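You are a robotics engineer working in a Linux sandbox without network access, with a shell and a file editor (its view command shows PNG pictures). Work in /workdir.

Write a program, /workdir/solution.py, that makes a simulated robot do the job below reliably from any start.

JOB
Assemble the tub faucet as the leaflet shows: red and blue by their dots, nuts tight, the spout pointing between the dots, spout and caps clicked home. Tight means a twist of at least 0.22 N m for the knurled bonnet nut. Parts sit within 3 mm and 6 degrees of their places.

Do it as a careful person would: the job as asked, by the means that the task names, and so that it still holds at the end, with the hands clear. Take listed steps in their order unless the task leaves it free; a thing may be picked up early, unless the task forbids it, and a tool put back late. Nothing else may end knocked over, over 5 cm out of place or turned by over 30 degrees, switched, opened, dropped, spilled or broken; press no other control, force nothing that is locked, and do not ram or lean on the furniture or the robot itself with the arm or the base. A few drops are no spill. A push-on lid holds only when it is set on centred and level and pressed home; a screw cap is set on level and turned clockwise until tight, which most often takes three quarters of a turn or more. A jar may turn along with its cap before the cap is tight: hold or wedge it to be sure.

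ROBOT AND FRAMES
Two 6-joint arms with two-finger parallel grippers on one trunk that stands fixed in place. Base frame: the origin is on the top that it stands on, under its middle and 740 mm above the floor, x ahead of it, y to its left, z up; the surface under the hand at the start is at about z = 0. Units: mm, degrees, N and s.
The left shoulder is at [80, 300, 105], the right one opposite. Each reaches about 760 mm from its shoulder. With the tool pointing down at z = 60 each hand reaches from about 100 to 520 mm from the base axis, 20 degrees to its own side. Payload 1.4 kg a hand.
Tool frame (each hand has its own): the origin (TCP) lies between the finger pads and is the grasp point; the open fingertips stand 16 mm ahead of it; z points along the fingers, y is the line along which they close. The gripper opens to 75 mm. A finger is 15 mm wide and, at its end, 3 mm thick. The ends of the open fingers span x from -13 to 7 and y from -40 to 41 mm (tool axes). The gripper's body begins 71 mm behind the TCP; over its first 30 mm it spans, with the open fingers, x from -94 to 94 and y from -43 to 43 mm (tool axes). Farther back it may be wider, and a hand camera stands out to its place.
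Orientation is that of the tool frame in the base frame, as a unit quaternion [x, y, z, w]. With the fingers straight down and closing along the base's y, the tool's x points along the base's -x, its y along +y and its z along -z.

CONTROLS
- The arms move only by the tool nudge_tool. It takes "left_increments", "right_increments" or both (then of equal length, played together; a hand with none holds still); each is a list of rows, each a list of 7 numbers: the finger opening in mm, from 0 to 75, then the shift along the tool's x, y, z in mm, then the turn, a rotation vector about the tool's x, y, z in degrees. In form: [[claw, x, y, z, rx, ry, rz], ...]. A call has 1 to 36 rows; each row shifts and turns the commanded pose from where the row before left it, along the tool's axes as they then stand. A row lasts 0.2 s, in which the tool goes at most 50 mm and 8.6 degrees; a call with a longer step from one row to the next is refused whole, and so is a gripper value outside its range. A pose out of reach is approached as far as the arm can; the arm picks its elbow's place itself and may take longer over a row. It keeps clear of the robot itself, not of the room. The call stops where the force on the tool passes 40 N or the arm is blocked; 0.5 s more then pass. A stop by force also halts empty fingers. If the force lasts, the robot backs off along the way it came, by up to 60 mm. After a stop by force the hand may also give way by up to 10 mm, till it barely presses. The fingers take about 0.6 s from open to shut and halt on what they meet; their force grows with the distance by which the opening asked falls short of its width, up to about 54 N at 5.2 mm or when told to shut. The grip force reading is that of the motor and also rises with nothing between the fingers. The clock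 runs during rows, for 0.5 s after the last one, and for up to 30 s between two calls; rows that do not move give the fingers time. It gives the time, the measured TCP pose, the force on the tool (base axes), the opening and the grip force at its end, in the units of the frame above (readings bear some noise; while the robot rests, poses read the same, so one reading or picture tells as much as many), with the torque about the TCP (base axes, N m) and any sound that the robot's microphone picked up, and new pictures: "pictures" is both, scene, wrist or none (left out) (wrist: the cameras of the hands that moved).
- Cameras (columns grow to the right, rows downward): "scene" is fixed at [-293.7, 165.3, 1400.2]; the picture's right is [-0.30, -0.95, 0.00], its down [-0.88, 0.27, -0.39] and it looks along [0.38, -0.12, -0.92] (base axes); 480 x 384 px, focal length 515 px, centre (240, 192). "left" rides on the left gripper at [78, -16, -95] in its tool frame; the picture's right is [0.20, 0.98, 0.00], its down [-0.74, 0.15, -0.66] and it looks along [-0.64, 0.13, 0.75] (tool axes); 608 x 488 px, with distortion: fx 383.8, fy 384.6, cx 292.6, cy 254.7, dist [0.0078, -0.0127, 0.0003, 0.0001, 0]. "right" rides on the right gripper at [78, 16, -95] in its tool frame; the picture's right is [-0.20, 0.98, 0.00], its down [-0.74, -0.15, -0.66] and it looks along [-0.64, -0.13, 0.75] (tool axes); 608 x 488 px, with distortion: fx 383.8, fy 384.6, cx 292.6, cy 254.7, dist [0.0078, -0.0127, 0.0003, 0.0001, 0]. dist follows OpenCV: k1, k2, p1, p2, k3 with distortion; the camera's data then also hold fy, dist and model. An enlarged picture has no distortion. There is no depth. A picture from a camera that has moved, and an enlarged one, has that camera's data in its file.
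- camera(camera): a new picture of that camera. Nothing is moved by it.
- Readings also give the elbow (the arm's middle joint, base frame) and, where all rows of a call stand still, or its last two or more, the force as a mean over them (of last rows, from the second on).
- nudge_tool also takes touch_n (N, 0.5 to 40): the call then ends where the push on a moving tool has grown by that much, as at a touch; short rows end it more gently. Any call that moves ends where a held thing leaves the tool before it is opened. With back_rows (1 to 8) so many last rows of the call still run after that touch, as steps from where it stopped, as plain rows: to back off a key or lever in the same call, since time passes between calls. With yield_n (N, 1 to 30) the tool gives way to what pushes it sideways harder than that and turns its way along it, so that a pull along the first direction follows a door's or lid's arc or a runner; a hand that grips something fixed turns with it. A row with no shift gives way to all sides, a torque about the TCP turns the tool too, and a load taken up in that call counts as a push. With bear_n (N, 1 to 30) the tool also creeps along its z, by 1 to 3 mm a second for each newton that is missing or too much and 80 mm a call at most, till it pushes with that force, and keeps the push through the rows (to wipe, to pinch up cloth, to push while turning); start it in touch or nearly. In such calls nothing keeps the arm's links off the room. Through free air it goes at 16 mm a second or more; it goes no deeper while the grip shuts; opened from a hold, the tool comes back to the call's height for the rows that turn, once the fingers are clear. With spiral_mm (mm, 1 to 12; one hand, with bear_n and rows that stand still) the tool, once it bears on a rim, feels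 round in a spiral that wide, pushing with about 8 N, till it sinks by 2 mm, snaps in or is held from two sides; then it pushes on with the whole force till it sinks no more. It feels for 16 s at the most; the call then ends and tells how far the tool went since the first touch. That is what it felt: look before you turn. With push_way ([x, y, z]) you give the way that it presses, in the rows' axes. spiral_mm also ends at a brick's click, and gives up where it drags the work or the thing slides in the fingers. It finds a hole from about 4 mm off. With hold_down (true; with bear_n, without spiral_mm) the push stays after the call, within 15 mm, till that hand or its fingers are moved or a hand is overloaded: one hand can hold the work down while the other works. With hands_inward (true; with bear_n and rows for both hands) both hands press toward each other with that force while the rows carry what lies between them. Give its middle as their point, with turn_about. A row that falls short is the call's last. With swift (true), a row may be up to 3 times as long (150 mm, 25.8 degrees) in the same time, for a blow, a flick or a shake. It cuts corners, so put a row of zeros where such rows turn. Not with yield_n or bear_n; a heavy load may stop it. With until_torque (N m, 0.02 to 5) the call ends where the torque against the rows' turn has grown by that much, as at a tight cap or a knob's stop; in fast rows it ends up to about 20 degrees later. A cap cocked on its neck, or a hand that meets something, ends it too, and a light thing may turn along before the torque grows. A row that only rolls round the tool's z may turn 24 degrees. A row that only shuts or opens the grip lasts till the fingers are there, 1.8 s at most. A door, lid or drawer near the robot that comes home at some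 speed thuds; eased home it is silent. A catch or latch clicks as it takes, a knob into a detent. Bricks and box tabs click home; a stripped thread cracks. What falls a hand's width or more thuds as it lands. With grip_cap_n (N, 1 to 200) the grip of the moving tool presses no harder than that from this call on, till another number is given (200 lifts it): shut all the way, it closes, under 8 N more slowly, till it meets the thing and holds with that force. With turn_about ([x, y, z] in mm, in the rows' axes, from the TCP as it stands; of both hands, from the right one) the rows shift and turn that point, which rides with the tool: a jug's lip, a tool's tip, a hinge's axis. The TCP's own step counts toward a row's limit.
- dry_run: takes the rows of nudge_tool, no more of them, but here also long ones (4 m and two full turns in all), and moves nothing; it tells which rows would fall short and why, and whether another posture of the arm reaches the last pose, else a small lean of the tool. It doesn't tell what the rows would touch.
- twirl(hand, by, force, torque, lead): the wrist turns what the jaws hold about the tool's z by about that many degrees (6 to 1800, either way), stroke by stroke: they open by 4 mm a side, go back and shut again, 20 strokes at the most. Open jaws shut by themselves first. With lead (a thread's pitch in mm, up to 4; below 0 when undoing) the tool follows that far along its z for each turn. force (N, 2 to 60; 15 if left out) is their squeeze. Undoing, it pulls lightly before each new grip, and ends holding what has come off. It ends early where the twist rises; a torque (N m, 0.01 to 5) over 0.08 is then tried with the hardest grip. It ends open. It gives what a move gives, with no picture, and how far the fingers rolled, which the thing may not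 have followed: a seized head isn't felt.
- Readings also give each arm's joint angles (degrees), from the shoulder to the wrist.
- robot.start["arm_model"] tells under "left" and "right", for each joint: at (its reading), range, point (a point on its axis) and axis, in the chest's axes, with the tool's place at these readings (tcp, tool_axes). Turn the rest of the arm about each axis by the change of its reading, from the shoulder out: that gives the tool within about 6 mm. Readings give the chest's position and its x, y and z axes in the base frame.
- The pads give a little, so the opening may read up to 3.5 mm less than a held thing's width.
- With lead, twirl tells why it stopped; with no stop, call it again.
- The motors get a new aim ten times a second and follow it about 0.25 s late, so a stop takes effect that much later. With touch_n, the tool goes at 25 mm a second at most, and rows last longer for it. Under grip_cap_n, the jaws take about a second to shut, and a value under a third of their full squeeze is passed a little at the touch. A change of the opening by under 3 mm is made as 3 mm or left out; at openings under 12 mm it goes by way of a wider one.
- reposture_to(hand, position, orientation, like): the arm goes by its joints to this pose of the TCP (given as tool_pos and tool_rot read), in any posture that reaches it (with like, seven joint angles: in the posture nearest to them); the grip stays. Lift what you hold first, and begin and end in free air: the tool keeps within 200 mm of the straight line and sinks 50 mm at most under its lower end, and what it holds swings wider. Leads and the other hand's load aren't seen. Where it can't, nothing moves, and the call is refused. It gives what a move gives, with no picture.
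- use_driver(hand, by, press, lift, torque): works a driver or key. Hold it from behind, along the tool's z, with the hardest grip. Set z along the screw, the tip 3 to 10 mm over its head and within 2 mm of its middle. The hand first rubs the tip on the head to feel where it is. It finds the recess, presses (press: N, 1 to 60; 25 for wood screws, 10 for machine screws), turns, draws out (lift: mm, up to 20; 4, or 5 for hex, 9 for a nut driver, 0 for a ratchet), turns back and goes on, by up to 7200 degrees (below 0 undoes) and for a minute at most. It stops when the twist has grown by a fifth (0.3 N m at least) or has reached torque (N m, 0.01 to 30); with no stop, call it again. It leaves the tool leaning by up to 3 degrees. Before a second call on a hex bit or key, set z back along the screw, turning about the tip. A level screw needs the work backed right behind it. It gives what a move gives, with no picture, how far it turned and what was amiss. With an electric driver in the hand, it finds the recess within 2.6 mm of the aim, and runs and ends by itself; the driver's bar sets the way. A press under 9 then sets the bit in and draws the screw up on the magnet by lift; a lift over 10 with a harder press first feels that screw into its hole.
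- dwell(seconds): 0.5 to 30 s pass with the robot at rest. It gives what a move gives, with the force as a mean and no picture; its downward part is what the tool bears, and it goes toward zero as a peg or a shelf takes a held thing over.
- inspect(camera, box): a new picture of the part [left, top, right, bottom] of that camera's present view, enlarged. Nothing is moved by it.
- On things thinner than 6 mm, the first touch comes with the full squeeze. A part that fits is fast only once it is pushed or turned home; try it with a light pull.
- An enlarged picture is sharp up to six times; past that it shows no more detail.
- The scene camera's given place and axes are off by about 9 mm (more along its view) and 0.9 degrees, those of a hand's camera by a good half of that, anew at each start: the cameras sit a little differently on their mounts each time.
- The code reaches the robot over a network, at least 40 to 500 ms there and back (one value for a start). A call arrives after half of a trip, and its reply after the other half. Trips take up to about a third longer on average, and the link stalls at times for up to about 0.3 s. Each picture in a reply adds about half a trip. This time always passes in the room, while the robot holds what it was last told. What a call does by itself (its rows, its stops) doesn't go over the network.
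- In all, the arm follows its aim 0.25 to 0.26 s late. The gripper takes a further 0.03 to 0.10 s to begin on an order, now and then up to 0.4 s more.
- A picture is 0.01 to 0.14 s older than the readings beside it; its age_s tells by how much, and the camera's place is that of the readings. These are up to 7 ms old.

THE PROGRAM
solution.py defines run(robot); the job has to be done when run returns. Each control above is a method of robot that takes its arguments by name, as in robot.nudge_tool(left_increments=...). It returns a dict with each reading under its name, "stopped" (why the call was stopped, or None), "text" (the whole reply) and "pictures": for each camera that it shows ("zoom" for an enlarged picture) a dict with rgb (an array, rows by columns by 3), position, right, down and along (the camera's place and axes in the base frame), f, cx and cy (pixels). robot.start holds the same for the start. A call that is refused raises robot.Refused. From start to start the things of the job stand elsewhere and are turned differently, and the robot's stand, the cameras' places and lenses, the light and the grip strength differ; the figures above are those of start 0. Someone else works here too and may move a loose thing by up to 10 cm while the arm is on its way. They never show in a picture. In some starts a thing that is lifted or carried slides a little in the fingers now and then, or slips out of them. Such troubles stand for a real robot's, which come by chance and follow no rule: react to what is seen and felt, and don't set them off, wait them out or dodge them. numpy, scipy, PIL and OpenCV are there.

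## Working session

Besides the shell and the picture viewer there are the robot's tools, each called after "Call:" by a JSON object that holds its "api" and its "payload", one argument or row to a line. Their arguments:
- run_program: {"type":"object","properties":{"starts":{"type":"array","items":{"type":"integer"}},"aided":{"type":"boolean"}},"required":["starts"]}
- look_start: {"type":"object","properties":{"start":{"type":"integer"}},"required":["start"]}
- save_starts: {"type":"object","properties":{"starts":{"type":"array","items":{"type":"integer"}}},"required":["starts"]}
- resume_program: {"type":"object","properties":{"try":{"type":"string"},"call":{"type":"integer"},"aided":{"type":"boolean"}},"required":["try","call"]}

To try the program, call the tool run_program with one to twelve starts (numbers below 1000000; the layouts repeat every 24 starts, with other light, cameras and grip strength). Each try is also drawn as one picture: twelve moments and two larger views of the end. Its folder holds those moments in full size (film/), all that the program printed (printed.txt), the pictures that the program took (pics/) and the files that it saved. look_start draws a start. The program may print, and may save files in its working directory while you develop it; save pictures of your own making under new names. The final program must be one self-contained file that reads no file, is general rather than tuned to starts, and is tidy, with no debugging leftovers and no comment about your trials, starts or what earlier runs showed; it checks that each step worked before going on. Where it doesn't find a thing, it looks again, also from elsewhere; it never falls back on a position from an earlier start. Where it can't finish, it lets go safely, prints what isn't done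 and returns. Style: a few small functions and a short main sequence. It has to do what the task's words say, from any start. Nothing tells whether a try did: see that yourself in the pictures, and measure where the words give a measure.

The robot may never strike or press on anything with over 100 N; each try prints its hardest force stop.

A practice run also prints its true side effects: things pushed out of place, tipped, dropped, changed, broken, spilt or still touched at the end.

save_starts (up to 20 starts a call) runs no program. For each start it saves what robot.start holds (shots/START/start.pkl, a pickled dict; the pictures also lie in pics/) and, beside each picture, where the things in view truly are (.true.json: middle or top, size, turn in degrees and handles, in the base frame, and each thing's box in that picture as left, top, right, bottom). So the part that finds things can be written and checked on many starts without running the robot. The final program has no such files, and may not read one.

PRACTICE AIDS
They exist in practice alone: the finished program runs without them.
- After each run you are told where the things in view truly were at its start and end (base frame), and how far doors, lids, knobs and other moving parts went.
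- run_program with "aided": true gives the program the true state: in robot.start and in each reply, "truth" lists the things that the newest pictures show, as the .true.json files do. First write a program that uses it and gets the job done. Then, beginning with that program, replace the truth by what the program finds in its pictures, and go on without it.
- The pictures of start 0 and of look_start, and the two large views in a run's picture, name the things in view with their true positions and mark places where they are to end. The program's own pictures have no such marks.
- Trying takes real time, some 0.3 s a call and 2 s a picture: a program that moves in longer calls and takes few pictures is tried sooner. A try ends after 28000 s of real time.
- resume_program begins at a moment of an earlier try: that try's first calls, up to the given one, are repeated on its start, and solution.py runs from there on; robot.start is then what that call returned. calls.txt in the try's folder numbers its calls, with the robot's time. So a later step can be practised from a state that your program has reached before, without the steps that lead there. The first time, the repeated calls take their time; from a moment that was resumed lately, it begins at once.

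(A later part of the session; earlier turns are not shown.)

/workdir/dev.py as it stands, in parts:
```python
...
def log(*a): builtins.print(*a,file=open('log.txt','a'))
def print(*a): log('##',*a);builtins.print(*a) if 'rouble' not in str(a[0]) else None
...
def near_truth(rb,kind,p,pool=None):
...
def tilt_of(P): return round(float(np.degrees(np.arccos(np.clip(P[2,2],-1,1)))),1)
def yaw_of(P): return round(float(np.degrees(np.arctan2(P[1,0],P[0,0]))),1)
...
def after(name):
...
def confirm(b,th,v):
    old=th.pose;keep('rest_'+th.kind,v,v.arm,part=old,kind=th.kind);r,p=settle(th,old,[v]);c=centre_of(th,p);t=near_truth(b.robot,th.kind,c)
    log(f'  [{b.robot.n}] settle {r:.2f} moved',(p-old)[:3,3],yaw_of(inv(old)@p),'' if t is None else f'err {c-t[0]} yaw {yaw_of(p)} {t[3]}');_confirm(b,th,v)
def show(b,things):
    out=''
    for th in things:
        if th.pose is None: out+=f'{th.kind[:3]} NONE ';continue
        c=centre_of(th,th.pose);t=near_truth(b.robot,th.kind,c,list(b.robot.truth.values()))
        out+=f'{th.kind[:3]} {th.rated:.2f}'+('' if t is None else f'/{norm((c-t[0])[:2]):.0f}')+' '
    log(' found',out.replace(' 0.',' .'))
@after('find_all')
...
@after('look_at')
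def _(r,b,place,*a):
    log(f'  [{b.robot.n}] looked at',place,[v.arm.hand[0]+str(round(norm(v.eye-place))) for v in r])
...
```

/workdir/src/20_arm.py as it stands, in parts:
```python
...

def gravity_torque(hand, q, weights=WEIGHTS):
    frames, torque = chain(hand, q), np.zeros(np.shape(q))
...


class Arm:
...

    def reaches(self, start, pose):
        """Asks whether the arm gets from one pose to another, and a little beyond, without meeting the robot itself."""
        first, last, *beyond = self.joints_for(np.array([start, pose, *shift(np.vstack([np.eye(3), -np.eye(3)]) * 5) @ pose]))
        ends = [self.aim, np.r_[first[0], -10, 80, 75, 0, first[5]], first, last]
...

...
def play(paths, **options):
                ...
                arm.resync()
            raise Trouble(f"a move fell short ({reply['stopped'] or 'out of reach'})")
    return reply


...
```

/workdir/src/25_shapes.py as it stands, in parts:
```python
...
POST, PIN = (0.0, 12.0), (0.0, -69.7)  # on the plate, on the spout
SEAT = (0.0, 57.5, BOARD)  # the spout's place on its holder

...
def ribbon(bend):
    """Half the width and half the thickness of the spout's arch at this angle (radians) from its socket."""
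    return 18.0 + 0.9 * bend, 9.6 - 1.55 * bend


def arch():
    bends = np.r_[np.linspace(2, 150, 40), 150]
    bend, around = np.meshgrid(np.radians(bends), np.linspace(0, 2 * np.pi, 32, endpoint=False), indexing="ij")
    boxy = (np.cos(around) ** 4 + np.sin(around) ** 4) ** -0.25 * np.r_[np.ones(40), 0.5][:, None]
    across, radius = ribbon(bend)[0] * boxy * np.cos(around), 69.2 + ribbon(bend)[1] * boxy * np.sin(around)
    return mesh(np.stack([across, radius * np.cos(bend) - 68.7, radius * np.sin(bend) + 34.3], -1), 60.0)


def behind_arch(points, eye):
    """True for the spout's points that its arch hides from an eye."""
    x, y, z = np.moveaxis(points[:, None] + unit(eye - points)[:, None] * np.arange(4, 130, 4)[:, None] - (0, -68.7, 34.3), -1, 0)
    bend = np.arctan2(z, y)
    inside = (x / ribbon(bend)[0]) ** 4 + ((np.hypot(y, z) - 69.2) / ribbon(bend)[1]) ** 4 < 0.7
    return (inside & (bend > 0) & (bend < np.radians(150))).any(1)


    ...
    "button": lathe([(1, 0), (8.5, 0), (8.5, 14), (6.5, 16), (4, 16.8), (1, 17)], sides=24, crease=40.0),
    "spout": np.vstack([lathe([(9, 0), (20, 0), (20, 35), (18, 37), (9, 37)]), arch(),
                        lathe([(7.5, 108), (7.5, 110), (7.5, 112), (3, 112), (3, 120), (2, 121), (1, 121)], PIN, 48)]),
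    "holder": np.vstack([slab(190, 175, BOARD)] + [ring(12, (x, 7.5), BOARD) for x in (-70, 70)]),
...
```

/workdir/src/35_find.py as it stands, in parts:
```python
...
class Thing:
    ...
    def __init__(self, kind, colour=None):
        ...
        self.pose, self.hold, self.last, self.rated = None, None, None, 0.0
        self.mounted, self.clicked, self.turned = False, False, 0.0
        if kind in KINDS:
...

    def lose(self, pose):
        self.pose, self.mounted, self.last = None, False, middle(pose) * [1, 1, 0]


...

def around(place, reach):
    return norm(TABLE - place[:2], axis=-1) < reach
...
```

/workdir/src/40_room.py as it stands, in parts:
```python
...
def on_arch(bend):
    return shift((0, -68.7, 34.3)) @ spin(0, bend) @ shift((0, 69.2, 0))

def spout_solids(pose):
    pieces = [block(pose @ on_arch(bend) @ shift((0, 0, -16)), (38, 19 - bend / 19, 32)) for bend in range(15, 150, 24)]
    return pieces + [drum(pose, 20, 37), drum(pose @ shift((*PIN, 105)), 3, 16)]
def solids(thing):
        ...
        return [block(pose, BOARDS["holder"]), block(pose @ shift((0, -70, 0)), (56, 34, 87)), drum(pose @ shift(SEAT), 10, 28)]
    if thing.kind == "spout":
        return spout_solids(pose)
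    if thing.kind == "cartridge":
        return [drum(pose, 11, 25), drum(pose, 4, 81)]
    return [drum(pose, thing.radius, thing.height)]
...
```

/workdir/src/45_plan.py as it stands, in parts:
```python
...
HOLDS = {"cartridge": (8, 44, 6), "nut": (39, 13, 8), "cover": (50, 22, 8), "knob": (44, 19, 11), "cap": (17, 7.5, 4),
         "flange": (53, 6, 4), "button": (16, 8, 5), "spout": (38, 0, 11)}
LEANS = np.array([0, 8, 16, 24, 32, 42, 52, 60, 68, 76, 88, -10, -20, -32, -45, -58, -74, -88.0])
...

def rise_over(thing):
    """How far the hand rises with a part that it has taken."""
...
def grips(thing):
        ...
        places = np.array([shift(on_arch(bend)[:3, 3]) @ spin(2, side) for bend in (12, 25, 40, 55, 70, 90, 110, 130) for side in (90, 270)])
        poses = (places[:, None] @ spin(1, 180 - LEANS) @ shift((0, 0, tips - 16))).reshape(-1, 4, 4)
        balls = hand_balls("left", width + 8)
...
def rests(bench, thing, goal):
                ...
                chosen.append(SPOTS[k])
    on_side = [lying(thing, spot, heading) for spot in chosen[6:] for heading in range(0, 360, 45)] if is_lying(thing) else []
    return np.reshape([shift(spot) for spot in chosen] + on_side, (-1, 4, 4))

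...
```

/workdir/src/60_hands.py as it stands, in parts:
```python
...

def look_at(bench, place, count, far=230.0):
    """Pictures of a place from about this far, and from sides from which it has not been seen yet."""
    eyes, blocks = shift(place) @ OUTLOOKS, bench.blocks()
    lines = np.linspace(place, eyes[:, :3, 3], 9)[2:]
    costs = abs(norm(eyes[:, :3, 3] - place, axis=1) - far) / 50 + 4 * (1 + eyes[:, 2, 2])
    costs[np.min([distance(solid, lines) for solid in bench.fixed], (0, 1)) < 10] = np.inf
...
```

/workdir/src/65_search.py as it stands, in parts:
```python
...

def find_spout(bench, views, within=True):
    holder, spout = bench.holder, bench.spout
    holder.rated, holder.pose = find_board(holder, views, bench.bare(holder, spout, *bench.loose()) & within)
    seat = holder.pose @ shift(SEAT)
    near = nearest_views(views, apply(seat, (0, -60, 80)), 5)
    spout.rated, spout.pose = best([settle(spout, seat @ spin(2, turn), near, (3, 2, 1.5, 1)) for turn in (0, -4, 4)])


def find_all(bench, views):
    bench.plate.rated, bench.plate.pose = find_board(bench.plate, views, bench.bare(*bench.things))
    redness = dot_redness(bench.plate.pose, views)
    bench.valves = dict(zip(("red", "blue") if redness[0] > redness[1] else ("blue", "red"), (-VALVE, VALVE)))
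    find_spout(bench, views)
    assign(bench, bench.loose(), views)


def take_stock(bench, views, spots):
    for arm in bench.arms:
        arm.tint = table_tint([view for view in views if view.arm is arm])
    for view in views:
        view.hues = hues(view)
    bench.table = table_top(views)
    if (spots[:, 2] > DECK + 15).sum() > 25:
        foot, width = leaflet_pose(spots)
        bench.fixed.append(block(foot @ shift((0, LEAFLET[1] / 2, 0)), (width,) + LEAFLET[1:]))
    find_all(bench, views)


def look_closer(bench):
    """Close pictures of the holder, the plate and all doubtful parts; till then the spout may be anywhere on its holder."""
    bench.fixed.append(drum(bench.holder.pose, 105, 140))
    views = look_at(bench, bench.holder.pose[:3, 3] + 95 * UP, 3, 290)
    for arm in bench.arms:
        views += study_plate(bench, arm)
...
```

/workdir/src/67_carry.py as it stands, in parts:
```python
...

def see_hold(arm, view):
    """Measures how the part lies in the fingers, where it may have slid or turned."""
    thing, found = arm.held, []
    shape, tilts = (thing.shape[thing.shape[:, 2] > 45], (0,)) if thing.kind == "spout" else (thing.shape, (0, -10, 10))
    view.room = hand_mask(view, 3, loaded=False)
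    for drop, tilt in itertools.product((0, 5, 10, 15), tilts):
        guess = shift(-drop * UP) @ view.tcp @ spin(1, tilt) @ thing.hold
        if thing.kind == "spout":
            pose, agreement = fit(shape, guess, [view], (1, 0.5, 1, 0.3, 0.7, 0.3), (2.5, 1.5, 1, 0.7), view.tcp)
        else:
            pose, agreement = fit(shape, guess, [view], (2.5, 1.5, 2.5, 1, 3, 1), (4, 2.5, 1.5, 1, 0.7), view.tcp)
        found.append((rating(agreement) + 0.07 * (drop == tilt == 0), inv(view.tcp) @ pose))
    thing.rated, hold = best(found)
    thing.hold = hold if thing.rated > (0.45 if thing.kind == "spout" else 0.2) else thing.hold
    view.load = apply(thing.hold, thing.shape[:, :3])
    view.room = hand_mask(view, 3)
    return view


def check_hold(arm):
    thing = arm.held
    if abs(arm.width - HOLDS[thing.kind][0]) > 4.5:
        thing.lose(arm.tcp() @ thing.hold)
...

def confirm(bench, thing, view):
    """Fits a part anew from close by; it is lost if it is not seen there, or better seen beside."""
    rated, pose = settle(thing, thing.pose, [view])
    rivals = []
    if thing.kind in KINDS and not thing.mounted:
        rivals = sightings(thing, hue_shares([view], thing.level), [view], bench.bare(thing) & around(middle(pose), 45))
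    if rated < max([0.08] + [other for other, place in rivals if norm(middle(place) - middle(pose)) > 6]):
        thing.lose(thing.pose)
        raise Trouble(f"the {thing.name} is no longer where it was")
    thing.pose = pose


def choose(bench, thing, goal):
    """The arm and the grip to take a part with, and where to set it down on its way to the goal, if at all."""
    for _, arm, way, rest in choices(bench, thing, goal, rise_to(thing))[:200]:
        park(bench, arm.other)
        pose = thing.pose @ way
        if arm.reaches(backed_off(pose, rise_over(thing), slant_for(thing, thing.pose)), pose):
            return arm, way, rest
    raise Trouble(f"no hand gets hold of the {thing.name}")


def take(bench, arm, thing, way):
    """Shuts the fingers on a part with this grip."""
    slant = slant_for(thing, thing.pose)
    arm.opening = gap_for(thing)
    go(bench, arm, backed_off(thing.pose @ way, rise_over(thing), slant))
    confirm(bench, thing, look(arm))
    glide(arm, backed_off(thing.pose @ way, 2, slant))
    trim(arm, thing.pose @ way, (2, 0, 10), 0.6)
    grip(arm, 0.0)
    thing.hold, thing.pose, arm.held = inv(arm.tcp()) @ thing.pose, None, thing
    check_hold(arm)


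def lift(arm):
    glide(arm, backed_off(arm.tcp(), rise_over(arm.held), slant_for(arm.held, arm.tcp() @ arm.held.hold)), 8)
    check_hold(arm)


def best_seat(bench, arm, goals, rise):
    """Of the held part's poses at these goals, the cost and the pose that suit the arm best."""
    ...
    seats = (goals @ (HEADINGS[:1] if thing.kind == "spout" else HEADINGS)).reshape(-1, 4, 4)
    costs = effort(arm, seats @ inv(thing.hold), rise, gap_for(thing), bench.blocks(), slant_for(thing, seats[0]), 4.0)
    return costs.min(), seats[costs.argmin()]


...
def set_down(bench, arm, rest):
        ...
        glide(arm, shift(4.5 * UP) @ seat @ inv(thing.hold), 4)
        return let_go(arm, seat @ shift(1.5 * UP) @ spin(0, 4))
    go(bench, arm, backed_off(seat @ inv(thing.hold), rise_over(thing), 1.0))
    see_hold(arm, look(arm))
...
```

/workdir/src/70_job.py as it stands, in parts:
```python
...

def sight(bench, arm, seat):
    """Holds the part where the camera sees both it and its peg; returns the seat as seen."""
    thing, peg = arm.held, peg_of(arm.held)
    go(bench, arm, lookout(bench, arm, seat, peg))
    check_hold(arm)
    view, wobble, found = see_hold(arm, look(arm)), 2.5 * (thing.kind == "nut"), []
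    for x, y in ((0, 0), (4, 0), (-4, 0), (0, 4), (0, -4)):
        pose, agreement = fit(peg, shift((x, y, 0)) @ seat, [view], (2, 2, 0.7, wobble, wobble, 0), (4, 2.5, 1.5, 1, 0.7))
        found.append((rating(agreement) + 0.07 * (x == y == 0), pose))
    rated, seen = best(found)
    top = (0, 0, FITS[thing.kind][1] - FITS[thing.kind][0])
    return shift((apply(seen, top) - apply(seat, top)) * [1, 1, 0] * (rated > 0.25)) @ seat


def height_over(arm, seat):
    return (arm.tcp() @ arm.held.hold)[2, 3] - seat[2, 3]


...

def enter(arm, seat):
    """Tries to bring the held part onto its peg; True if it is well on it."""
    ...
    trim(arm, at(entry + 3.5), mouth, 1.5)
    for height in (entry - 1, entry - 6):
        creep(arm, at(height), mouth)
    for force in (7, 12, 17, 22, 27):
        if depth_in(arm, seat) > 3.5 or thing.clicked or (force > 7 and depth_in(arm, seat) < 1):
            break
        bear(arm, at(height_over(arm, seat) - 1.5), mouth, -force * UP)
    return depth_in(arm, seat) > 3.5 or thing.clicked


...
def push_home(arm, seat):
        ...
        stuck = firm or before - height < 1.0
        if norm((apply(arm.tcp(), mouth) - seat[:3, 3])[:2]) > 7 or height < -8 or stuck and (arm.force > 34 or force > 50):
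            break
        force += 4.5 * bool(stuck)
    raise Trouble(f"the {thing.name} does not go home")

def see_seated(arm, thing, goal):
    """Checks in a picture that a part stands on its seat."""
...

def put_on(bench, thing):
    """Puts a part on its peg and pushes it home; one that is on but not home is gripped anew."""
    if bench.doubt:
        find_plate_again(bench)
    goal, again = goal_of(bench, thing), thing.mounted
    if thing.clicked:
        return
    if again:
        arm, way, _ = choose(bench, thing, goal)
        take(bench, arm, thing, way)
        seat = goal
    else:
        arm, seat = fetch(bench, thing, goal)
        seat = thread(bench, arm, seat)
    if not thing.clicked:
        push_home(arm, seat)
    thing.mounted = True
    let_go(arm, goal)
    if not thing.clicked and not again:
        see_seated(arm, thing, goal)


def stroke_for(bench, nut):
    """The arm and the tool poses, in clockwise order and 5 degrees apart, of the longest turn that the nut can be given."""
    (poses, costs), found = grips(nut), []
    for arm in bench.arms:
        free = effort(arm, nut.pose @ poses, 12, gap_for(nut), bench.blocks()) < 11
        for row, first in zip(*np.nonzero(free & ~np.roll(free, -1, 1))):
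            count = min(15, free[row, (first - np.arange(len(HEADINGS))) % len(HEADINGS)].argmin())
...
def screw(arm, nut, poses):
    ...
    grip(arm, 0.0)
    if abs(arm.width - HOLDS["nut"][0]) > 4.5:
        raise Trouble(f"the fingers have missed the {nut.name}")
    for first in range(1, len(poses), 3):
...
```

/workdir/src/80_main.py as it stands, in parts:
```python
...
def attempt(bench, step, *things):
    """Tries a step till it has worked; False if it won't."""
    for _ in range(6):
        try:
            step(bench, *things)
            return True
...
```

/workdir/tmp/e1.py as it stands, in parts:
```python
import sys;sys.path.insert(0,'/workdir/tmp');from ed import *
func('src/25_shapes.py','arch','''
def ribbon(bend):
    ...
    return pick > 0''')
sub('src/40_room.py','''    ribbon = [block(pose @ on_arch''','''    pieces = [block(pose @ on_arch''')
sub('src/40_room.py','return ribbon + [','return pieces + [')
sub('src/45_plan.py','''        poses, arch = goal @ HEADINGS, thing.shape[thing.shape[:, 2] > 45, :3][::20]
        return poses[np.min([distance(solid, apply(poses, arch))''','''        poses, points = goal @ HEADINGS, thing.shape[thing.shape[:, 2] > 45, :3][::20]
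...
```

View /workdir/tmp/a.png

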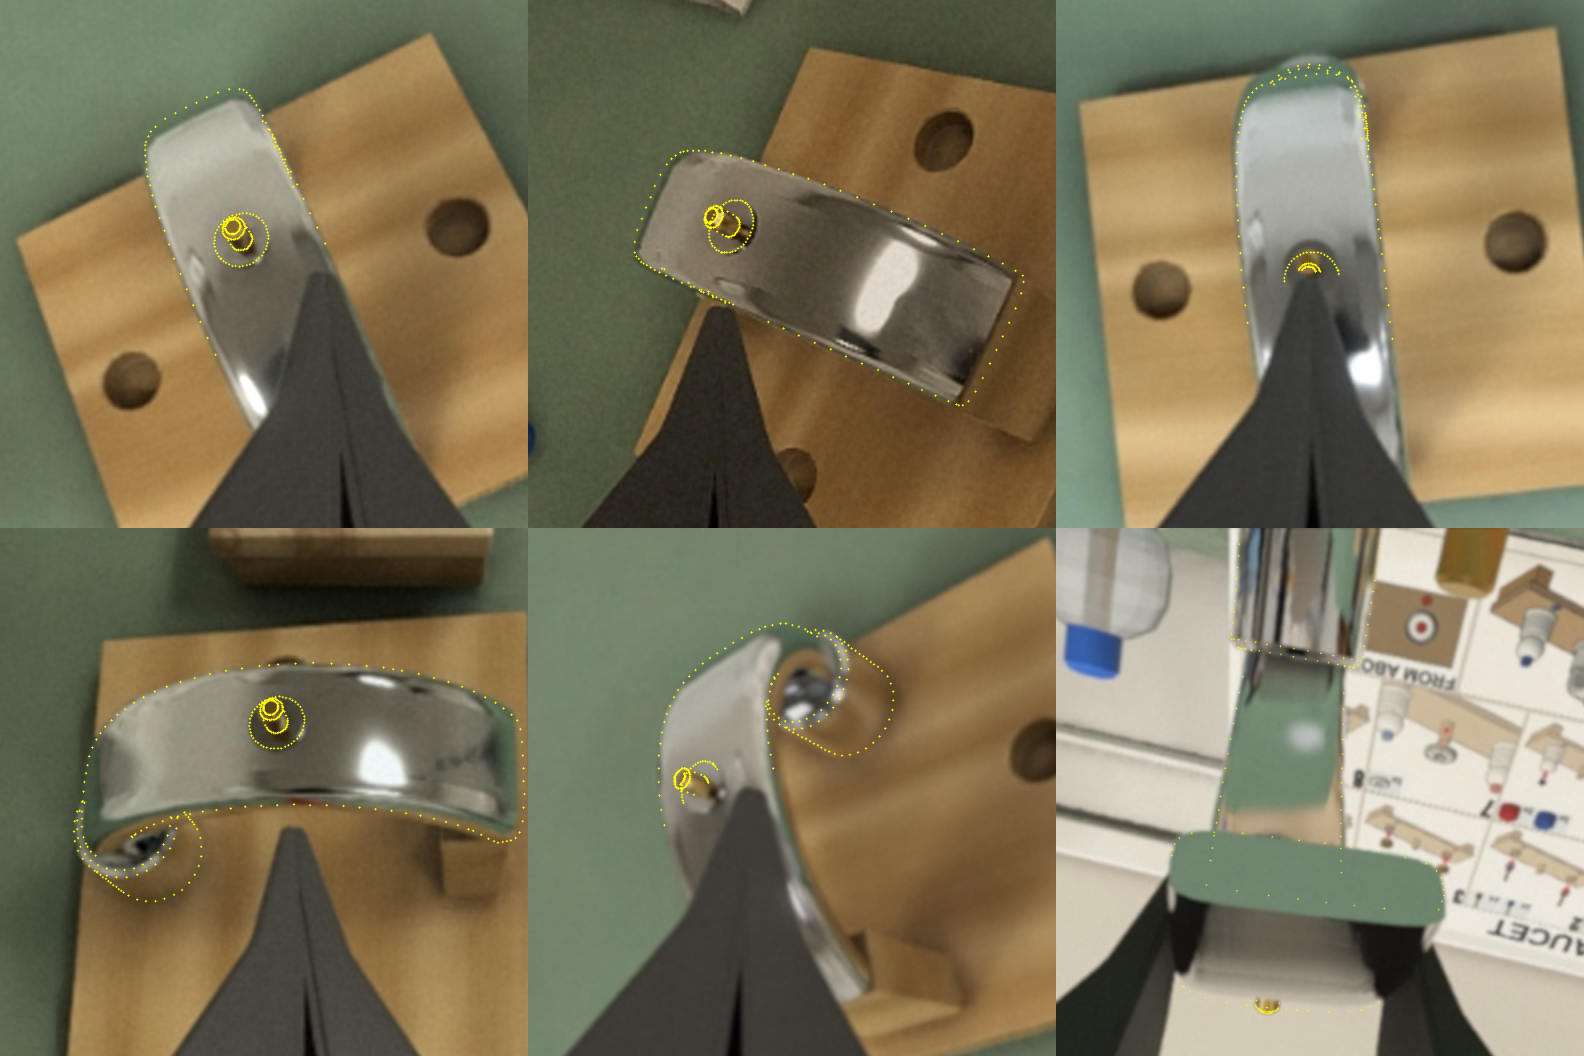

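```bash
cd /workdir && for s in 024_start3 024_start5 022_start7 022_start13; do sed -n '/STEP put_on_spout/,/SAVED/p' runs/$s/log.txt | grep "bear\|enter" | head -3 | cut -c1-110; done; cat > tmp/e2.py <<'EOF'
import sys;sys.path.insert(0,'/workdir/tmp');from ed import *
S='src/25_shapes.py'
sub(S,'return 18.0 + 0.9 * bend, 9.6 - 1.55 * bend','return 20.0 - 5.9 * np.exp(-2 * abs(bend)), 6.3 + 3.9 * np.exp(-1.7 * abs(bend))')
sub(S,'np.r_[np.linspace(2, 150, 40), 150]','np.r_[np.linspace(2, ARCH_END, 40), ARCH_END]')
sub(S,'np.cos(around), 69.2 + ribbon','np.cos(around), ARCH_RADIUS + ribbon')
sub(S,'np.stack([across, radius * np.cos(bend) - 68.7, radius * np.sin(bend) + 34.3], -1), 60.0)','np.stack([across, radius * np.cos(bend), radius * np.sin(bend)], -1) + ARCH_MIDDLE, 60.0)')
sub(S,'[:, None] - (0, -68.7, 34.3), -1, 0)','[:, None] - ARCH_MIDDLE, -1, 0)')
sub(S,'np.hypot(y, z) - 69.2)','np.hypot(y, z) - ARCH_RADIUS)')
sub(S,'np.radians(150))','np.radians(ARCH_END))')
sub(S,"SEAT = (0.0","ARCH_MIDDLE, ARCH_RADIUS, ARCH_END = (0.0, -68.7, 34.9), 69.4, 154.0\nSEAT = (0.0")
sub(S,'(20, 35), (18, 37), (9, 37)]), arch()','(20, 34.4), (18, 36.4), (9, 36.4)]), arch()')
sub(S,'[(7.5, 108), (7.5, 110), (7.5, 112), (3, 112), (3, 120), (2, 121), (1, 121)]','[(7.5, 108), (7.5, 110), (7.5, 111.6), (3, 111.6), (3, 119.6), (2, 120.6), (1, 120.6)]')
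sub('src/40_room.py','shift((0, -68.7, 34.3)) @ spin(0, bend) @ shift((0, 69.2, 0))','shift(ARCH_MIDDLE) @ spin(0, bend) @ shift((0, ARCH_RADIUS, 0))')
sub('src/40_room.py','''shift((0, 0, -16)), (38, 19 - bend / 19, 32)) for bend in range(15, 150, 24)]''','''shift((0, 0, -16)), (*np.multiply(ribbon(np.radians(bend)), 2), 32))
              for bend in np.linspace(14, 142, 6)]''')

A='src/20_arm.py'
sub(A,'''def gravity_torque''','''class Short(Trouble):
    """The arm has left out part of a move, so as to keep clear of the robot itself."""


def gravity_torque''')
sub(A,'''    def reaches(self, start, pose):
        """Asks whether the arm gets from one pose to another, and a little beyond, without meeting the robot itself."""''','''    def reaches(self, start, pose, margin):
        """Asks whether the arm gets from one pose to another, and a margin beyond, without meeting the robot itself."""''')
sub(A,'-np.eye(3)]) * 5)','-np.eye(3)]) * margin)')
sub(A,'''            raise Trouble(f"a move fell short ({reply['stopped'] or 'out of reach'})")''','''            raise Trouble(f"a move was stopped ({reply['stopped']})") if reply["stopped"] else Short("a move fell short")''')

F='src/35_find.py'
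sub(F,'self.pose, self.mounted, self.last = None, False, middle(pose) * [1, 1, 0]','self.pose, self.mounted, self.last = None, False, pose')
func(F,'settle','''
def settle(thing, pose, views, reaches=(6.0, 4.0, 2.5, 1.5, 1.0), freedom=None):
    """Fits a thing that is at rest; returns how well it fits the better half of the views, and its pose."""
    turns, ratings = thing.kind not in KINDS or pose[2, 2] < 0.5, []
    pose, _ = fit(thing.shape, pose, views, freedom or (6, 6, 0.8, 0, 0, 4 * turns), reaches, shift(middle(pose)))
    for view in views:
        seen, agreement = fit(thing.shape, pose, [view], (1.5, 1.5, 0, 0, 0, 0), (2.5, 1.5, 1.0), view.pose)
        ratings.append(rating(agreement) * (hue_match(thing, seen, [view]) if thing.kind in KINDS else 1))
    return np.mean(sorted(ratings + [0.0])[(len(ratings) + 1) // 2:]), pose
''')

P='src/45_plan.py'
sub(P,'''def rise_over(thing):''','''def is_gripped(arm, thing):
    return abs(arm.width - HOLDS[thing.kind][0]) < (9 if thing.kind == "spout" else 4.5)


def rise_over(thing):''')
sub(P,'"spout": (38, 0, 11)','"spout": (37, 0, 11)')
sub(P,'''    on_side = [lying(thing, spot, heading) for spot in chosen[6:] for heading in range(0, 360, 45)] if is_lying(thing) else []
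''','''    may_lie = is_lying(thing) or thing.kind == "cartridge" and thing.pose is None
    on_side = [lying(thing, spot, heading) for spot in chosen[6:] for heading in range(0, 360, 45) if may_lie]
''')
open('/workdir/'+P,'a').write('''

def odd_choices(bench, thing, count=40000):
    """Further grips, drawn at random, for a part that is awkward to get at; its way on is settled once it is held."""
    (poses, costs), dice, skewed = grips(thing), np.random.default_rng(0), is_lying(thing)
    rows, pads = dice.integers(len(poses), size=count), shift((2, 0, 16 - HOLDS[thing.kind][2]))
    heading, lean, skew = dice.uniform(-1, 1, (3, count)) * np.array([[180], [5 + 20 * skewed], [40 * skewed]])
    ways = spin(2, heading) @ poses[rows, 0] @ pads @ spin(1, lean) @ spin(2, skew) @ inv(pads)
    costs = (abs(skew) / 15 + 4 if skewed else costs[rows]) + 10
    down = np.flatnonzero((thing.pose @ ways)[:, 2, 2] < -0.3)[:6000]
    options = []
    for arm in bench.arms:
        totals = effort(arm, thing.pose @ ways[down], rise_over(thing), gap_for(thing), bench.blocks(), slant_for(thing, thing.pose))
        options += [(total + costs[k], arm, ways[k], None) for total, k in zip(totals, down) if np.isfinite(total)]
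    return options
''')

H='src/60_hands.py'
sub(H,'''def look_at(bench, place, count, far=230.0):
    """Pictures of a place from about this far, and from sides from which it has not been seen yet."""''','''def look_at(bench, place, count, far=230.0, slope=0.0):
    """Pictures of a place from about this far and this far off the upright, from sides that have not been used yet."""''')
sub(H,'4 * (1 + eyes[:, 2, 2])','6 * abs(np.cos(np.radians(slope)) + eyes[:, 2, 2])')

R='src/65_search.py'
func(R,'find_spout','''
def find_spout(bench, views, within=True):
    """Finds the holder and the spout on it."""
    holder, spout = bench.holder, bench.spout
    rated, pose = find_board(holder, views, bench.bare(holder, spout, *bench.loose()) & within)
    if holder.pose is None or rated > 0.2:
        holder.rated, holder.pose = rated, pose
    seat = holder.pose @ shift(SEAT)
    near = nearest_views(views, apply(seat, (0, -60, 80)), 5)
    spout.rated, spout.pose = best([settle(spout, seat @ spin(2, turn), near, (3, 2, 1.5, 1)) for turn in range(-9, 10, 3)])


def find_on_post(bench):
    """Measures how the spout sits on the post, where it tips forward a little and may have swung round."""
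    spout, seat = bench.spout, goal_of(bench, bench.spout)
    views = look_at(bench, apply(spout.pose, (0, -40, 60)), 4, 270, 35)
    guesses = seat @ spin(2, np.arange(0, 360, 4.0)) @ shift(1.5 * UP) @ spin(0, 4)
    spout.rated, spout.pose = best([settle(spout, guess, views, (4, 2.5, 1.5, 1), (1.5, 1.5, 1, 2, 2, 3)) for guess in guesses])


def search_spout(bench):
    spout, holder = bench.spout, bench.holder
    spout.pose = spout.last
    if is_near(spout.last, goal_of(bench, spout)):
        find_on_post(bench)
    else:
        bench.fixed.append(drum(holder.pose, 190, 140))
        views = [view for far in (290, 400) for view in look_at(bench, holder.pose[:3, 3] + 60 * UP, 3, far)]
        bench.fixed.pop()
        find_spout(bench, views, around(holder.pose[:3, 3], 260))
    if spout.rated < 0.2:
        spout.pose = None
''')
func(R,'search','''
def search_round(bench, thing):
    """Looks first near where the part was, then all over the table."""
    views = []
    for reach in (130, 260) if thing.last is not None else ():
        views += look_at(bench, middle(thing.last) * [1, 1, 0], 3, 180 + reach)
        assign(bench, [thing], views, around(middle(thing.last), reach))
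        if thing.rated > 0.15:
            return
    assign(bench, bench.loose(), views + sweep(bench))


def search(bench, thing):
    """Looks for a part that is not where it was."""
    if thing is bench.spout:
        search_spout(bench)
    else:
        search_round(bench, thing)
    if thing.pose is None:
        raise Trouble(f"the {thing.name} is not to be found")
''')
sub(F,'''def around(place, reach):''','''def is_near(pose, goal, reach=40.0):
    return norm((pose - goal)[:2, 3]) < reach


def around(place, reach):''')

C='src/67_carry.py'
func(C,'see_hold','''
def see_hold(arm, view):
    """Measures how the part lies in the fingers, where it may have slid or turned."""
    thing, found, pads = arm.held, [], view.tcp @ shift((2, 0, 6))
    tilts, freedom, reaches = (0, -10, 10), (2.5, 1.5, 2.5, 1, 3, 1), (4, 2.5, 1.5, 1, 0.7)
    if thing.kind == "spout":
        tilts, freedom, reaches = (0, -3, 3, -6, 6, -10, 10, -15, 15), (1.2, 1, 1.2, 0.7, 1.2, 0.7), (2.5, 1.5, 1, 0.7)
    view.room = hand_mask(view, 3, loaded=False)
    for drop, tilt in itertools.product((0, 5, 10, 15), tilts):
        guess = shift(-drop * UP) @ pads @ spin(1, tilt) @ inv(pads) @ view.tcp @ thing.hold
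        pose, agreement = fit(thing.shape, guess, [view], freedom, reaches, pads)
        found.append((rating(agreement) + 0.07 * (drop == tilt == 0), inv(view.tcp) @ pose))
    thing.rated, hold = best(found)
    thing.hold = hold if thing.rated > (0.27 if thing.kind == "spout" else 0.2) else thing.hold
    view.load = apply(thing.hold, thing.shape[:, :3])
    view.room = hand_mask(view, 3)
    return view
''')
sub(C,'''    if abs(arm.width - HOLDS[thing.kind][0]) > 4.5:''','''    if not is_gripped(arm, thing):''')
func(C,'confirm','''
def confirm(bench, thing, view):
    """Fits a part anew from close by; a loose one is lost if it is not seen there, or better seen beside."""
    rivals = [0.08]
    if thing is bench.spout:
        rated, pose = best([settle(thing, shift((*aside, 0)) @ thing.pose, [view], (4, 2.5, 1.5, 1), (4, 4, 1.5, 0, 0, 0.7))
                            for aside in ((0, 0), (4, 0), (-4, 0), (0, 4), (0, -4))])
        rivals = [0.16]
    else:
        rated, pose = settle(thing, thing.pose, [view])
    if thing in bench.loose():
        seen = sightings(thing, hue_shares([view], thing.level), [view], bench.bare(thing) & around(middle(pose), 45))
        rivals += [other for other, place in seen if norm(middle(place) - middle(pose)) > 6]
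    if rated >= max(rivals):
        thing.pose = pose
    elif not thing.mounted:
        thing.lose(thing.pose)
        raise Trouble(f"the {thing.name} is no longer where it was")
''')
func(C,'choose','''
def choose(bench, thing, goal):
    """The arm and the grip to take a part with, and where to set it down on its way to the goal, if at all."""
    options = choices(bench, thing, goal, rise_to(thing))
    if thing in bench.loose() and (not options or options[0][0] > 22):
        options = sorted(options + odd_choices(bench, thing), key=lambda option: option[0])
    for margin, count in ((5, 40), (1, 200)):
        for _, arm, way, rest in options[:count]:
            park(bench, arm.other)
            pose = thing.pose @ way
            if arm.reaches(backed_off(pose, rise_over(thing), slant_for(thing, thing.pose)), pose, margin):
                return arm, way, rest
    raise Trouble(f"no hand gets hold of the {thing.name}")


def squared(hold):
    """The hold of a lying part once the fingers have turned it parallel to themselves."""
    turn = Rotation.align_vectors([hold[:3, 2] * [1, 0, 1]], [hold[:3, 2]])[0].as_rotvec(degrees=True)
    hold = shift((2, 0, 10)) @ twist(np.r_[0, 0, 0, turn]) @ shift((-2, 0, -10)) @ hold
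    return shift((0, -hold[1, 3], 0)) @ hold
''')
func(C,'take','''
def take(bench, arm, thing, way):
    """Shuts the fingers on a part with this grip."""
    slant, pads = slant_for(thing, thing.pose), (2, 0, 10)
    arm.opening = gap_for(thing)
    go(bench, arm, backed_off(thing.pose @ way, rise_over(thing), slant))
    confirm(bench, thing, look(arm))
    with contextlib.suppress(Short):
        glide(arm, backed_off(thing.pose @ way, 2, slant))
    with contextlib.suppress(Short):
        trim(arm, thing.pose @ way, pads, 0.6)
    if norm(apply(arm.tcp(), pads) - apply(thing.pose @ way, pads)) > 6:
        raise Trouble(f"the fingers do not get round the {thing.name}")
    with contextlib.suppress(Short):
        grip(arm, 0.0)
    hold = inv(arm.tcp()) @ thing.pose
    thing.hold, thing.pose, arm.held = squared(hold) if is_lying(thing) else hold, None, thing
    check_hold(arm)
''')
sub(C,'''slant_for(thing, seats[0]), 4.0)
''','''slant_for(thing, seats[0]), 4.0)
    costs += 12 * (seats[:, 2, 2] < 0.5)
''')
sub(C,'''        return let_go(arm, seat @ shift(1.5 * UP) @ spin(0, 4))
''','''        let_go(arm, seat)
        thing.lose(seat)
        return search(bench, thing)
''')

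J='src/70_job.py'
func(J,'sight','''
def sight(bench, arm, seat):
    """Holds the part where the camera sees both it and its peg; returns the seat as seen."""
    thing, peg = arm.held, peg_of(arm.held)
    go(bench, arm, lookout(bench, arm, seat, peg))
    check_hold(arm)
    view, wobble, found = see_hold(arm, look(arm)), 2.5 * (thing.kind == "nut"), []
    for x, y in ((0, 0), (4, 0), (-4, 0), (0, 4), (0, -4)):
        pose, agreement = fit(peg, shift((x, y, 0)) @ seat, [view], (2, 2, 0.7, wobble, wobble, 0), (4, 2.5, 1.5, 1, 0.7))
        found.append((rating(agreement) + 0.07 * (x == y == 0), pose))
    rated, seen = best(found)
    if rated < 0.2 and outline(peg, seat, view)[3].sum() > 15 and not thing.doubted:
        thing.doubted = bench.doubt = True
        raise Trouble(f"the peg for the {thing.name} is not seen")
    top = (0, 0, FITS[thing.kind][1] - FITS[thing.kind][0])
    return shift((apply(seen, top) - apply(seat, top)) * [1, 1, 0] * (rated > 0.25)) @ seat
''')
sub(F,'self.mounted, self.clicked, self.turned = False, False, 0.0','self.mounted, self.clicked, self.doubted, self.turned = False, False, False, 0.0')
sub(J,'''def enter(arm, seat):''','''def is_beside(arm, seat):
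    """True if the held part's mouth is too far off the peg's axis to be on it."""
    return not is_near(arm.tcp() @ arm.held.hold @ shift(FITS[arm.held.kind][2] * UP), seat, 7)


def enter(arm, seat):''')
sub(J,'''    for height in (entry - 1, entry - 6):
        creep(arm, at(height), mouth)
    for force in (7, 12, 17, 22, 27):
''','''    unwieldy = np.isinf(leverage(thing, inv(thing.hold)))
    for depth in (1, 6, 8, 10) if unwieldy else (1, 6):
        creep(arm, at(entry - depth), mouth)
    for force in () if unwieldy else (7, 12, 17, 22, 27):
''')
sub(J,'''    return depth_in(arm, seat) > 3.5 or thing.clicked
''','''    if thing.kind == "spout":
        see_hold(arm, look(arm))
    return thing.clicked or depth_in(arm, seat) > 3.5 and not is_beside(arm, seat)
''')
sub(J,'''        if norm((apply(arm.tcp(), mouth) - seat[:3, 3])[:2]) > 7 or height < -8 or stuck and (arm.force > 34 or force > 50):
            break
''','''        hardest = stuck and (arm.force > 34 or force > 50)
        if hardest and abs(height) < 5 and thing.kind not in CLICKING:
            return
        if hardest or is_beside(arm, seat) or height < -8:
            break
''')
func(J,'see_seated','''
def on_peg(thing, goal, views):
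    """How well the views show a part on its peg, and how far above its seat."""
    found = []
    for height in (0, 4, 8, 13, 20, 28, 36):
        pose, agreement = fit(thing.shape, shift(height * UP) @ goal, views, (2, 2, 1.5, 0, 0, 0), (3, 2, 1.5, 1))
        found.append((rating(agreement) + 0.06 * (height == 0), pose[2, 3] - goal[2, 3]))
    return best(found)


def find_on_peg(bench, thing, goal):
    """Looks from the side whether a part has stayed on its peg."""
    thing.pose = thing.last if thing.pose is None else thing.pose
    rated, height = on_peg(thing, goal, look_at(bench, apply(goal, (0, 0, thing.height / 2)), 3, 230, 50))
    thing.pose, thing.mounted = shift(height * UP) @ goal, True
    if rated < 0.2:
        thing.lose(goal)
''')
func(J,'put_on','''
def put_on(bench, thing):
    """Puts a part on its peg and pushes it home; one that is on but not home is gripped anew."""
    goal, held = goal_of(bench, thing), any(arm.held for arm in bench.arms)
    if thing.clicked:
        return
    if thing.mounted or thing.kind in KINDS and thing.pose is None and not held and thing.last is not None and is_near(thing.last, goal):
        find_on_peg(bench, thing, goal)
    again, seat = thing.mounted, goal
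    if again and thing.kind not in CLICKING and thing.pose[2, 3] < goal[2, 3] + 2.2:
        return
    if again:
        arm, way, _ = choose(bench, thing, goal)
        take(bench, arm, thing, way)
    else:
        arm, seat = fetch(bench, thing, goal)
        seat = thread(bench, arm, seat)
    if not thing.clicked:
        push_home(arm, seat)
    if not thing.clicked:
        check_hold(arm)
    thing.mounted = True
    let_go(arm, goal)
    if not thing.clicked and not again:
        rated, height = on_peg(thing, goal, [look(arm)])
        if rated < 0.2 or height > 3.5:
            raise Trouble(f"the {thing.name} is not seen on its seat")
''')
sub(J,'if abs(arm.width - HOLDS["nut"][0]) > 4.5:\n','if not is_gripped(arm, nut):\n        bench_doubt\n'.replace('        bench_doubt\n',''))
M='src/80_main.py'
sub(M,'abs(arm.width - HOLDS[thing.kind][0]) > 4.5:','not is_gripped(arm, thing):')
sub(M,'''    for _ in range(6):
        try:
''','''    for count in range(7):
        try:
            if bench.doubt or count == 3 and step is not find_things:
                find_plate_again(bench)
''')
sub('dev.py','''    old=th.pose;keep('rest_'+th.kind,v,v.arm,part=old,kind=th.kind);r,p=settle(th,old,[v]);c=centre_of(th,p);t=near_truth(b.robot,th.kind,c)
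    log(f'  [{b.robot.n}] settle {r:.2f} moved',(p-old)[:3,3],yaw_of(inv(old)@p),'' if t is None else f'err {c-t[0]} yaw {yaw_of(p)} {t[3]}');_confirm(b,th,v)''','''    old=th.pose;keep('rest_'+th.kind,v,v.arm,part=old,kind=th.kind)
    try: _confirm(b,th,v)
    finally:
        r,p=settle(th,old if th.pose is None else th.pose,[v]);p=p if th.pose is None else th.pose;c=centre_of(th,p);t=near_truth(b.robot,th.kind,c)
        log(f'  [{b.robot.n}] settle {r:.2f} moved',(p-old)[:3,3],yaw_of(inv(old)@p),'' if t is None else f'err {c-t[0]} yaw {yaw_of(p)} {t[3]}')
@after('on_peg')
def _(r,th,goal,V): log('  on_peg',len(V),np.round(r,2).tolist())
@after('find_on_post')
def _(r,b): log('  on_post',round(b.spout.rated,2),centre_of(b.spout,b.spout.pose),yaw_of(b.spout.pose),tilt_of(b.spout.pose),near_truth(b.robot,'spout',centre_of(b.spout,b.spout.pose)))''')
sub('dev.py',"def _(r,b,place,*a):","def _(r,b,place,*a,**kw):")
EOF
python3 tmp/e2.py && python3 build.py dev.py && python3 -c "import solution" && cat > tmp/ck3.py <<'EOF'
exec(open('/workdir/tmp/base_dev.py').read())
rows=[]
for f in sorted(glob.glob('/workdir/runs/02[24]_start*/views/*_left_*.pkl')):
    v=V2(f)
    if v.kind in CLICKING or v.part[2,3]<30: continue
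    v.room=hand_mask(v,5,False);r=on_peg(Thing(v.kind),v.part,[v]);rows.append((v.kind,*r,on_peg(Thing(v.kind),shift((45,40,0))@v.part,[v])[0]))
    if r[0]<.2 or r[1]>3.5: print(f.split('runs/')[1],np.round(r,2))
for k in('cartridge','nut','cover','knob','flange'):
    r=np.array([x[1:] for x in rows if x[0]==k]);print(k,len(r),np.percentile(r[:,0],[0,10,50]),np.percentile(r[:,1],[0,10,50,90,100]),'false',np.percentile(r[:,2],[50,90,100]))
class A: pass
for f in ['022_start13/views/0827','022_start7/views/0709','024_start23/views/0707','024_start3/views/0716','024_start5/views/0745']:
    v=V2(glob.glob('/workdir/runs/'+f+'*')[0]);a=A();a.held=th=Thing('spout');th.hold=h0=inv(v.tcp)@v.part
    for k in range(2): see_hold(a,v);print(f,round(th.rated,2),step_between(np.eye(4),th.hold@inv(h0)).round(1),end=' | ')
    print()
EOF
python3 tmp/ck3.py; python3 tmp/pl.py 22 8 23 0 1
```

```text
  [724] bear 7 [340.    0.7  65.7] miss [ -3.    1.6 -15.1] F [2.3, -3.7, -1.7] -0.03 w 35.6
  [724] enter True depth 19.8 [340.    0.7  65.7] miss [-3.   1.6  8.6] F [2.3, -3.7, -1.7] -0.03 w 35.6
  [732] bear 6 [340.4  -0.   57.2] miss [-2.6  0.9 -2.3] F [-0.6, 0.9, 3.3] -0.03 w 35.6
  [754] enter True depth 7.7 [330.6 194.1  77.4] miss [-1.7  1.  20.9] F [-2.1, -0.4, -2.4] 0.05 w 33.6
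  [762] bear 6 [330.2 193.6  59. ] miss [-2.1  0.5 -0.9] F [-3.1, 1.3, 5.3] 0.09 w 33.6
  [763] bear 6 [329.8 194.5  59.5] miss [-2.5  1.4  1.9] F [-0.5, 0.4, 5.7] -0.01 w 33.6
  [720] enter True [316.  210.8  79.8] miss [-0.2  0.1 -6.5] F [0.0, 0.5, -2.4] -0.02 w 35.4
  [723] bear 6 [316.2 211.9  58.6] miss [-0.1  1.3 -2. ] F [1.1, -1.0, 3.1] -0.06 w 35.4
  [724] bear 6 [316.2 210.8  58.6] miss [-0.1  0.1  1.5] F [1.9, -0.3, 5.3] -0.02 w 35.4
  [840] bear 7 [297.5 285.   84.5] miss [-1.3  0.8 -0.5] F [1.4, 0.1, 3.6] 0.02 w 36.5
  [840] enter False [297.5 285.   84.5] miss [-1.3  0.8 -1.5] F [1.4, 0.1, 3.6] 0.02 w 36.5
  [852] enter True [296.9 282.1  82.7] miss [-0.3 -0.2 -3.3] F [-1.7, 0.7, 0.8] -0.02 w 36.5
1952 lines
022_start11/views/0142_left_cartridge.pkl [0.51 4.04]
024_start11/views/0089_left_cartridge.pkl [0.5  4.14]
024_start5/views/0096_left_cartridge.pkl [0.53 7.81]
024_start5/views/0573_left_knob.pkl [0.44 5.11]
cartridge 26 [0.5  0.53 0.6 ] [-1.67 -1.23 -0.38  2.76  7.81] false [0.1  0.16 0.2 ]
nut 24 [0.41 0.5  0.58] [-1.25 -1.12 -0.24  0.67  1.63] false [0.15 0.23 0.26]
cover 24 [0.22 0.38 0.47] [-1.18 -1.1  -0.19  0.96  2.69] false [0.14 0.17 0.2 ]
knob 20 [0.38 0.39 0.44] [-0.73 -0.48  0.04  1.18  5.11] false [0.11 0.22 0.26]
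flange 7 [0.27 0.31 0.41] [-1.79 -1.13 -0.37  0.65  1.18] false [0.09 0.14 0.14]
022_start13/views/0827 0.4 [-0.6  0.1  0.9  0.1  0.6  0.1] | 022_start13/views/0827 0.42 [-0.6  0.   1.7  0.3  1.2  0. ] | 
022_start7/views/0709 0.51 [-0.1 -0.4 -0.4  0.1 -0.   0.4] | 022_start7/views/0709 0.52 [-0.1 -0.5 -0.4  0.1 -0.   0.5] | 
024_start23/views/0707 0.18 [ 0.  0.  0.  0.  0. -0.] | 024_start23/views/0707 0.18 [ 0.  0.  0.  0.  0. -0.] | 
024_start3/views/0716 0.72 [-1.1  0.1  0.8  0.4  0.1 -0.3] | 024_start3/views/0716 0.73 [-1.2  0.1  0.8  0.5  0.1 -0.4] | 
024_start5/views/0745 0.68 [-0.3 -0.1  0.3  0.   0.1  0.3] | 024_start5/views/0745 0.68 [-0.3 -0.2  0.3  0.   0.1  0.4] | 
22: car l16(1) car FAIL nut l16(1) nut l24(2) cov l32(3) cov l8(0) kno l16(1) kno r16(1) cap r32(3) cap r16(1) fla r16(1) spo l8(0)[y-2] but l-20(4)  10
8: car l68(23)>l8(0) car l24(1) nut l16(2) nut l8(0) cov l16(4) cov l16(1) kno l24(2) kno l-10(1) cap l16(1) cap l8(0) fla l8(0) spo FAIL but l24(1)  7
23: car l24(1) car l16(1) nut l24(1) nut l16(1) cov l24(1) cov l24(2) kno l24(1) kno l-20(2) cap l24(2) cap l16(1) fla l8(0) spo l76(23)[y-118]>-12>l16(1)[y-2] but l16(2)  3
0: car l-10(4) car l-10(19) nut l8(0) nut r16(1) cov r8(0) cov r-32(4) kno r8(0) kno r-32(3) cap r8(0) cap r16(1) fla r8(0) spo l8(9)[y-2]>-108>r16(2)[y-2] but l24(3)  6
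1: car l-20(5) car l0(0) nut r8(1) nut r24(2) cov r16(1) cov r32(3) kno r8(0) kno r-32(4) cap r-20(2) cap l16(1) fla r0(1) spo l8(9)[y-2]>108>r16(1)[y1] but l24(2)  4
```

```bash
cd /workdir && cat > tmp/d4.py <<'EOF'
exec(open('/workdir/tmp/pl.py').read().split("\nif __name__")[0])
b=bench_from(8);th=b.spout;print(th.pose.round(2)[:3],b.plate.pose.round(2)[:3]);a=b.arms[0]
for t in b.parts[:-2]: t.pose=goal_of(b,t)
G,c=grips(th)
for arm in b.arms:
    q=arm.joints_for(th.pose@G[:,0]);e=effort(arm,th.pose@G,38,gap_for(th),b.blocks())[:,0]
    for k in np.argsort(-slack(q))[:6]: print(arm.hand,G[k,0,:3,3].round(),lean_of(G[k,0]),q[k].round(),slack(q[k]).round(1),e[k].round(1))
b=bench_from(22);th=min([t for t in b.parts if t.kind=='cartridge'],key=lambda t:t.pose[2,2]);t0=time.time();O=sorted(odd_choices(b,th),key=lambda o:o[0]);print(len(O),[round(o[0]) for o in O[:8]],time.time()-t0)
for run,s,tag,k in(('024',5,'put_on_spout',-1),('024',2,'find_things',0),('024',0,'put_on_red_cartridge',1)):
    b=state_of(run,s,tag);th=b.parts[k];C=choices(b,th,goal_of(b,th),rise_to(th));t0=time.time();O=sorted(odd_choices(b,th),key=lambda o:o[0]);print(th.name,[round(o[0]) for o in C[:5]],[round(o[0]) for o in O[:5]],time.time()-t0)
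EOF
python3 tmp/d4.py
```

```text
[[ -0.77   0.64   0.   681.96]
 [ -0.64  -0.77   0.   437.95]
 [  0.     0.     1.    20.  ]] [[  0.79  -0.62   0.   291.  ]
 [  0.62   0.79   0.   324.  ]
 [  0.     0.     1.     0.  ]]
left [ -0. -74. 104.] 88 [34. 60. 50.  2. 84. 24.] 3.9 2.1
left [ -0. -97. 100.] 88 [37. 63. 43. 21. 86. 38.] 1.8 5.2
left [ -0. -97. 100.] -88 [  37.   69.   50.   11.   87. -139.] -20.8 inf
left [-0. -1. 54.] 0 [ 9. nan nan nan nan nan] -99.0 inf
left [ 0.  1. 54.] -20 [ 5. nan nan nan nan nan] -99.0 inf
left [-0. -2. 54.] 8 [11. nan nan nan nan nan] -99.0 inf
right [-0. -1. 54.] 0 [47. nan nan nan nan nan] -99.0 inf
right [-0. -2. 54.] 8 [49. nan nan nan nan nan] -99.0 inf
right [-0. -2. 54.] 16 [50. nan nan nan nan nan] -99.0 inf
right [ 0.  0. 54.] -10 [46. nan nan nan nan nan] -99.0 inf
right [ 0.  1. 54.] -20 [44. nan nan nan nan nan] -99.0 inf
right [ 0.  2. 54.] -32 [42. nan nan nan nan nan] -99.0 inf
0 [] 1.0354797840118408
button [57, 61, 65] [42, 42, 45, 45, 46] 3.1033005714416504
red cartridge [26, 28, 32, 42, 42] [30, 34, 35, 35, 36] 0.2758197784423828
blue cartridge [22, 22, 23, 25, 25] [26, 26, 27, 27, 28] 0.4807777404785156
```

View /workdir/shots/8/pics/000_scene.png

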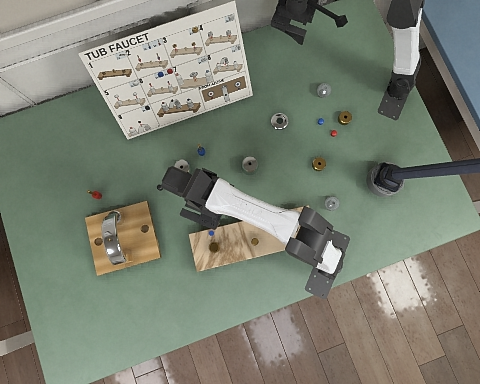

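```bash
cd /workdir && cat > tmp/e3.py <<'EOF'
import sys;sys.path.insert(0,'/workdir/tmp');from ed import *
P='src/45_plan.py'
sub(P,'''        poses = (places[:, None] @ spin(1, 180 - LEANS)''','''        places = np.vstack([places, [on_arch(bend) @ spin(2, side) for bend in (12, 25, 40, 55) for side in (0, 180)]])
        poses = (places[:, None] @ spin(1, 180 - LEANS)''')
sub(P,'''    return abs(arm.width - HOLDS[thing.kind][0]) < (9 if thing.kind == "spout" else 4.5)''','''    return 10 < arm.width < 46 if thing.kind == "spout" else abs(arm.width - HOLDS[thing.kind][0]) < 4.5''')
EOF
python3 tmp/e3.py; python3 tmp/pl.py 8 23 0 1 | sed 's/car.*fla//'; python3 tmp/d3.py
```

```text
8:  l8(0) spo FAIL but l24(1)  8
23:  l8(0) spo l76(23)[y-118]>-12>l16(1)[y-2] but l16(2)  3
0:  r8(0) spo l8(9)[y-2]>-108>r16(2)[y-2] but l24(3)  7
1:  r0(1) spo l8(9)[y-2]>108>r16(1)[y1] but l24(2)  5
[[  0.    -0.35   0.94 133.15]
 [  0.     0.94   0.35 400.26]
 [ -1.     0.     0.    11.04]
 [  0.     0.     0.     1.  ]] [{'name': 'valve cartridge', 'centre': [172.0, 413.0, 11.0], 'size': [22.0, 22.0, 81.0], 'yaw': -74.0, 'tilt': 90, 'foot_top_z': [-2.0, 23.0]}]
   roll 0 gap 32 n 0: 
   roll 0 gap 20 n 22: e28 lean 108 hd -22 z 40 ro 0 own 4 J6 43 | e28 lean 109 hd -21 z 53 ro 0 own 4 J6 40 | e29 lean 107 hd -22 z 39 ro 0 own 4 J6 43 | 
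   roll 20 gap 32 n 18: e13 lean -83 hd 166 z 56 ro 20 own 14 J6 -116 | e29 lean -84 hd 163 z 40 ro 19 own 3 J6 -111 | e30 lean -95 hd 165 z 72 ro 17 own 4 J6 -116 | 
   roll 40 gap 32 n 51: e8 lean -85 hd 163 z 69 ro 19 own 18 J6 -116 | e12 lean 111 hd -25 z 59 ro 33 own 15 J6 69 | e15 lean 112 hd -23 z 51 ro 37 own 16 J6 75 | 
   roll 40 gap 20 n 81: e13 lean 85 hd -25 z 40 ro -16 own 33 J6 24 | e19 lean 88 hd -19 z 39 ro -28 own 19 J6 11 | e20 lean 91 hd -20 z 45 ro -28 own 20 J6 12 | 
```

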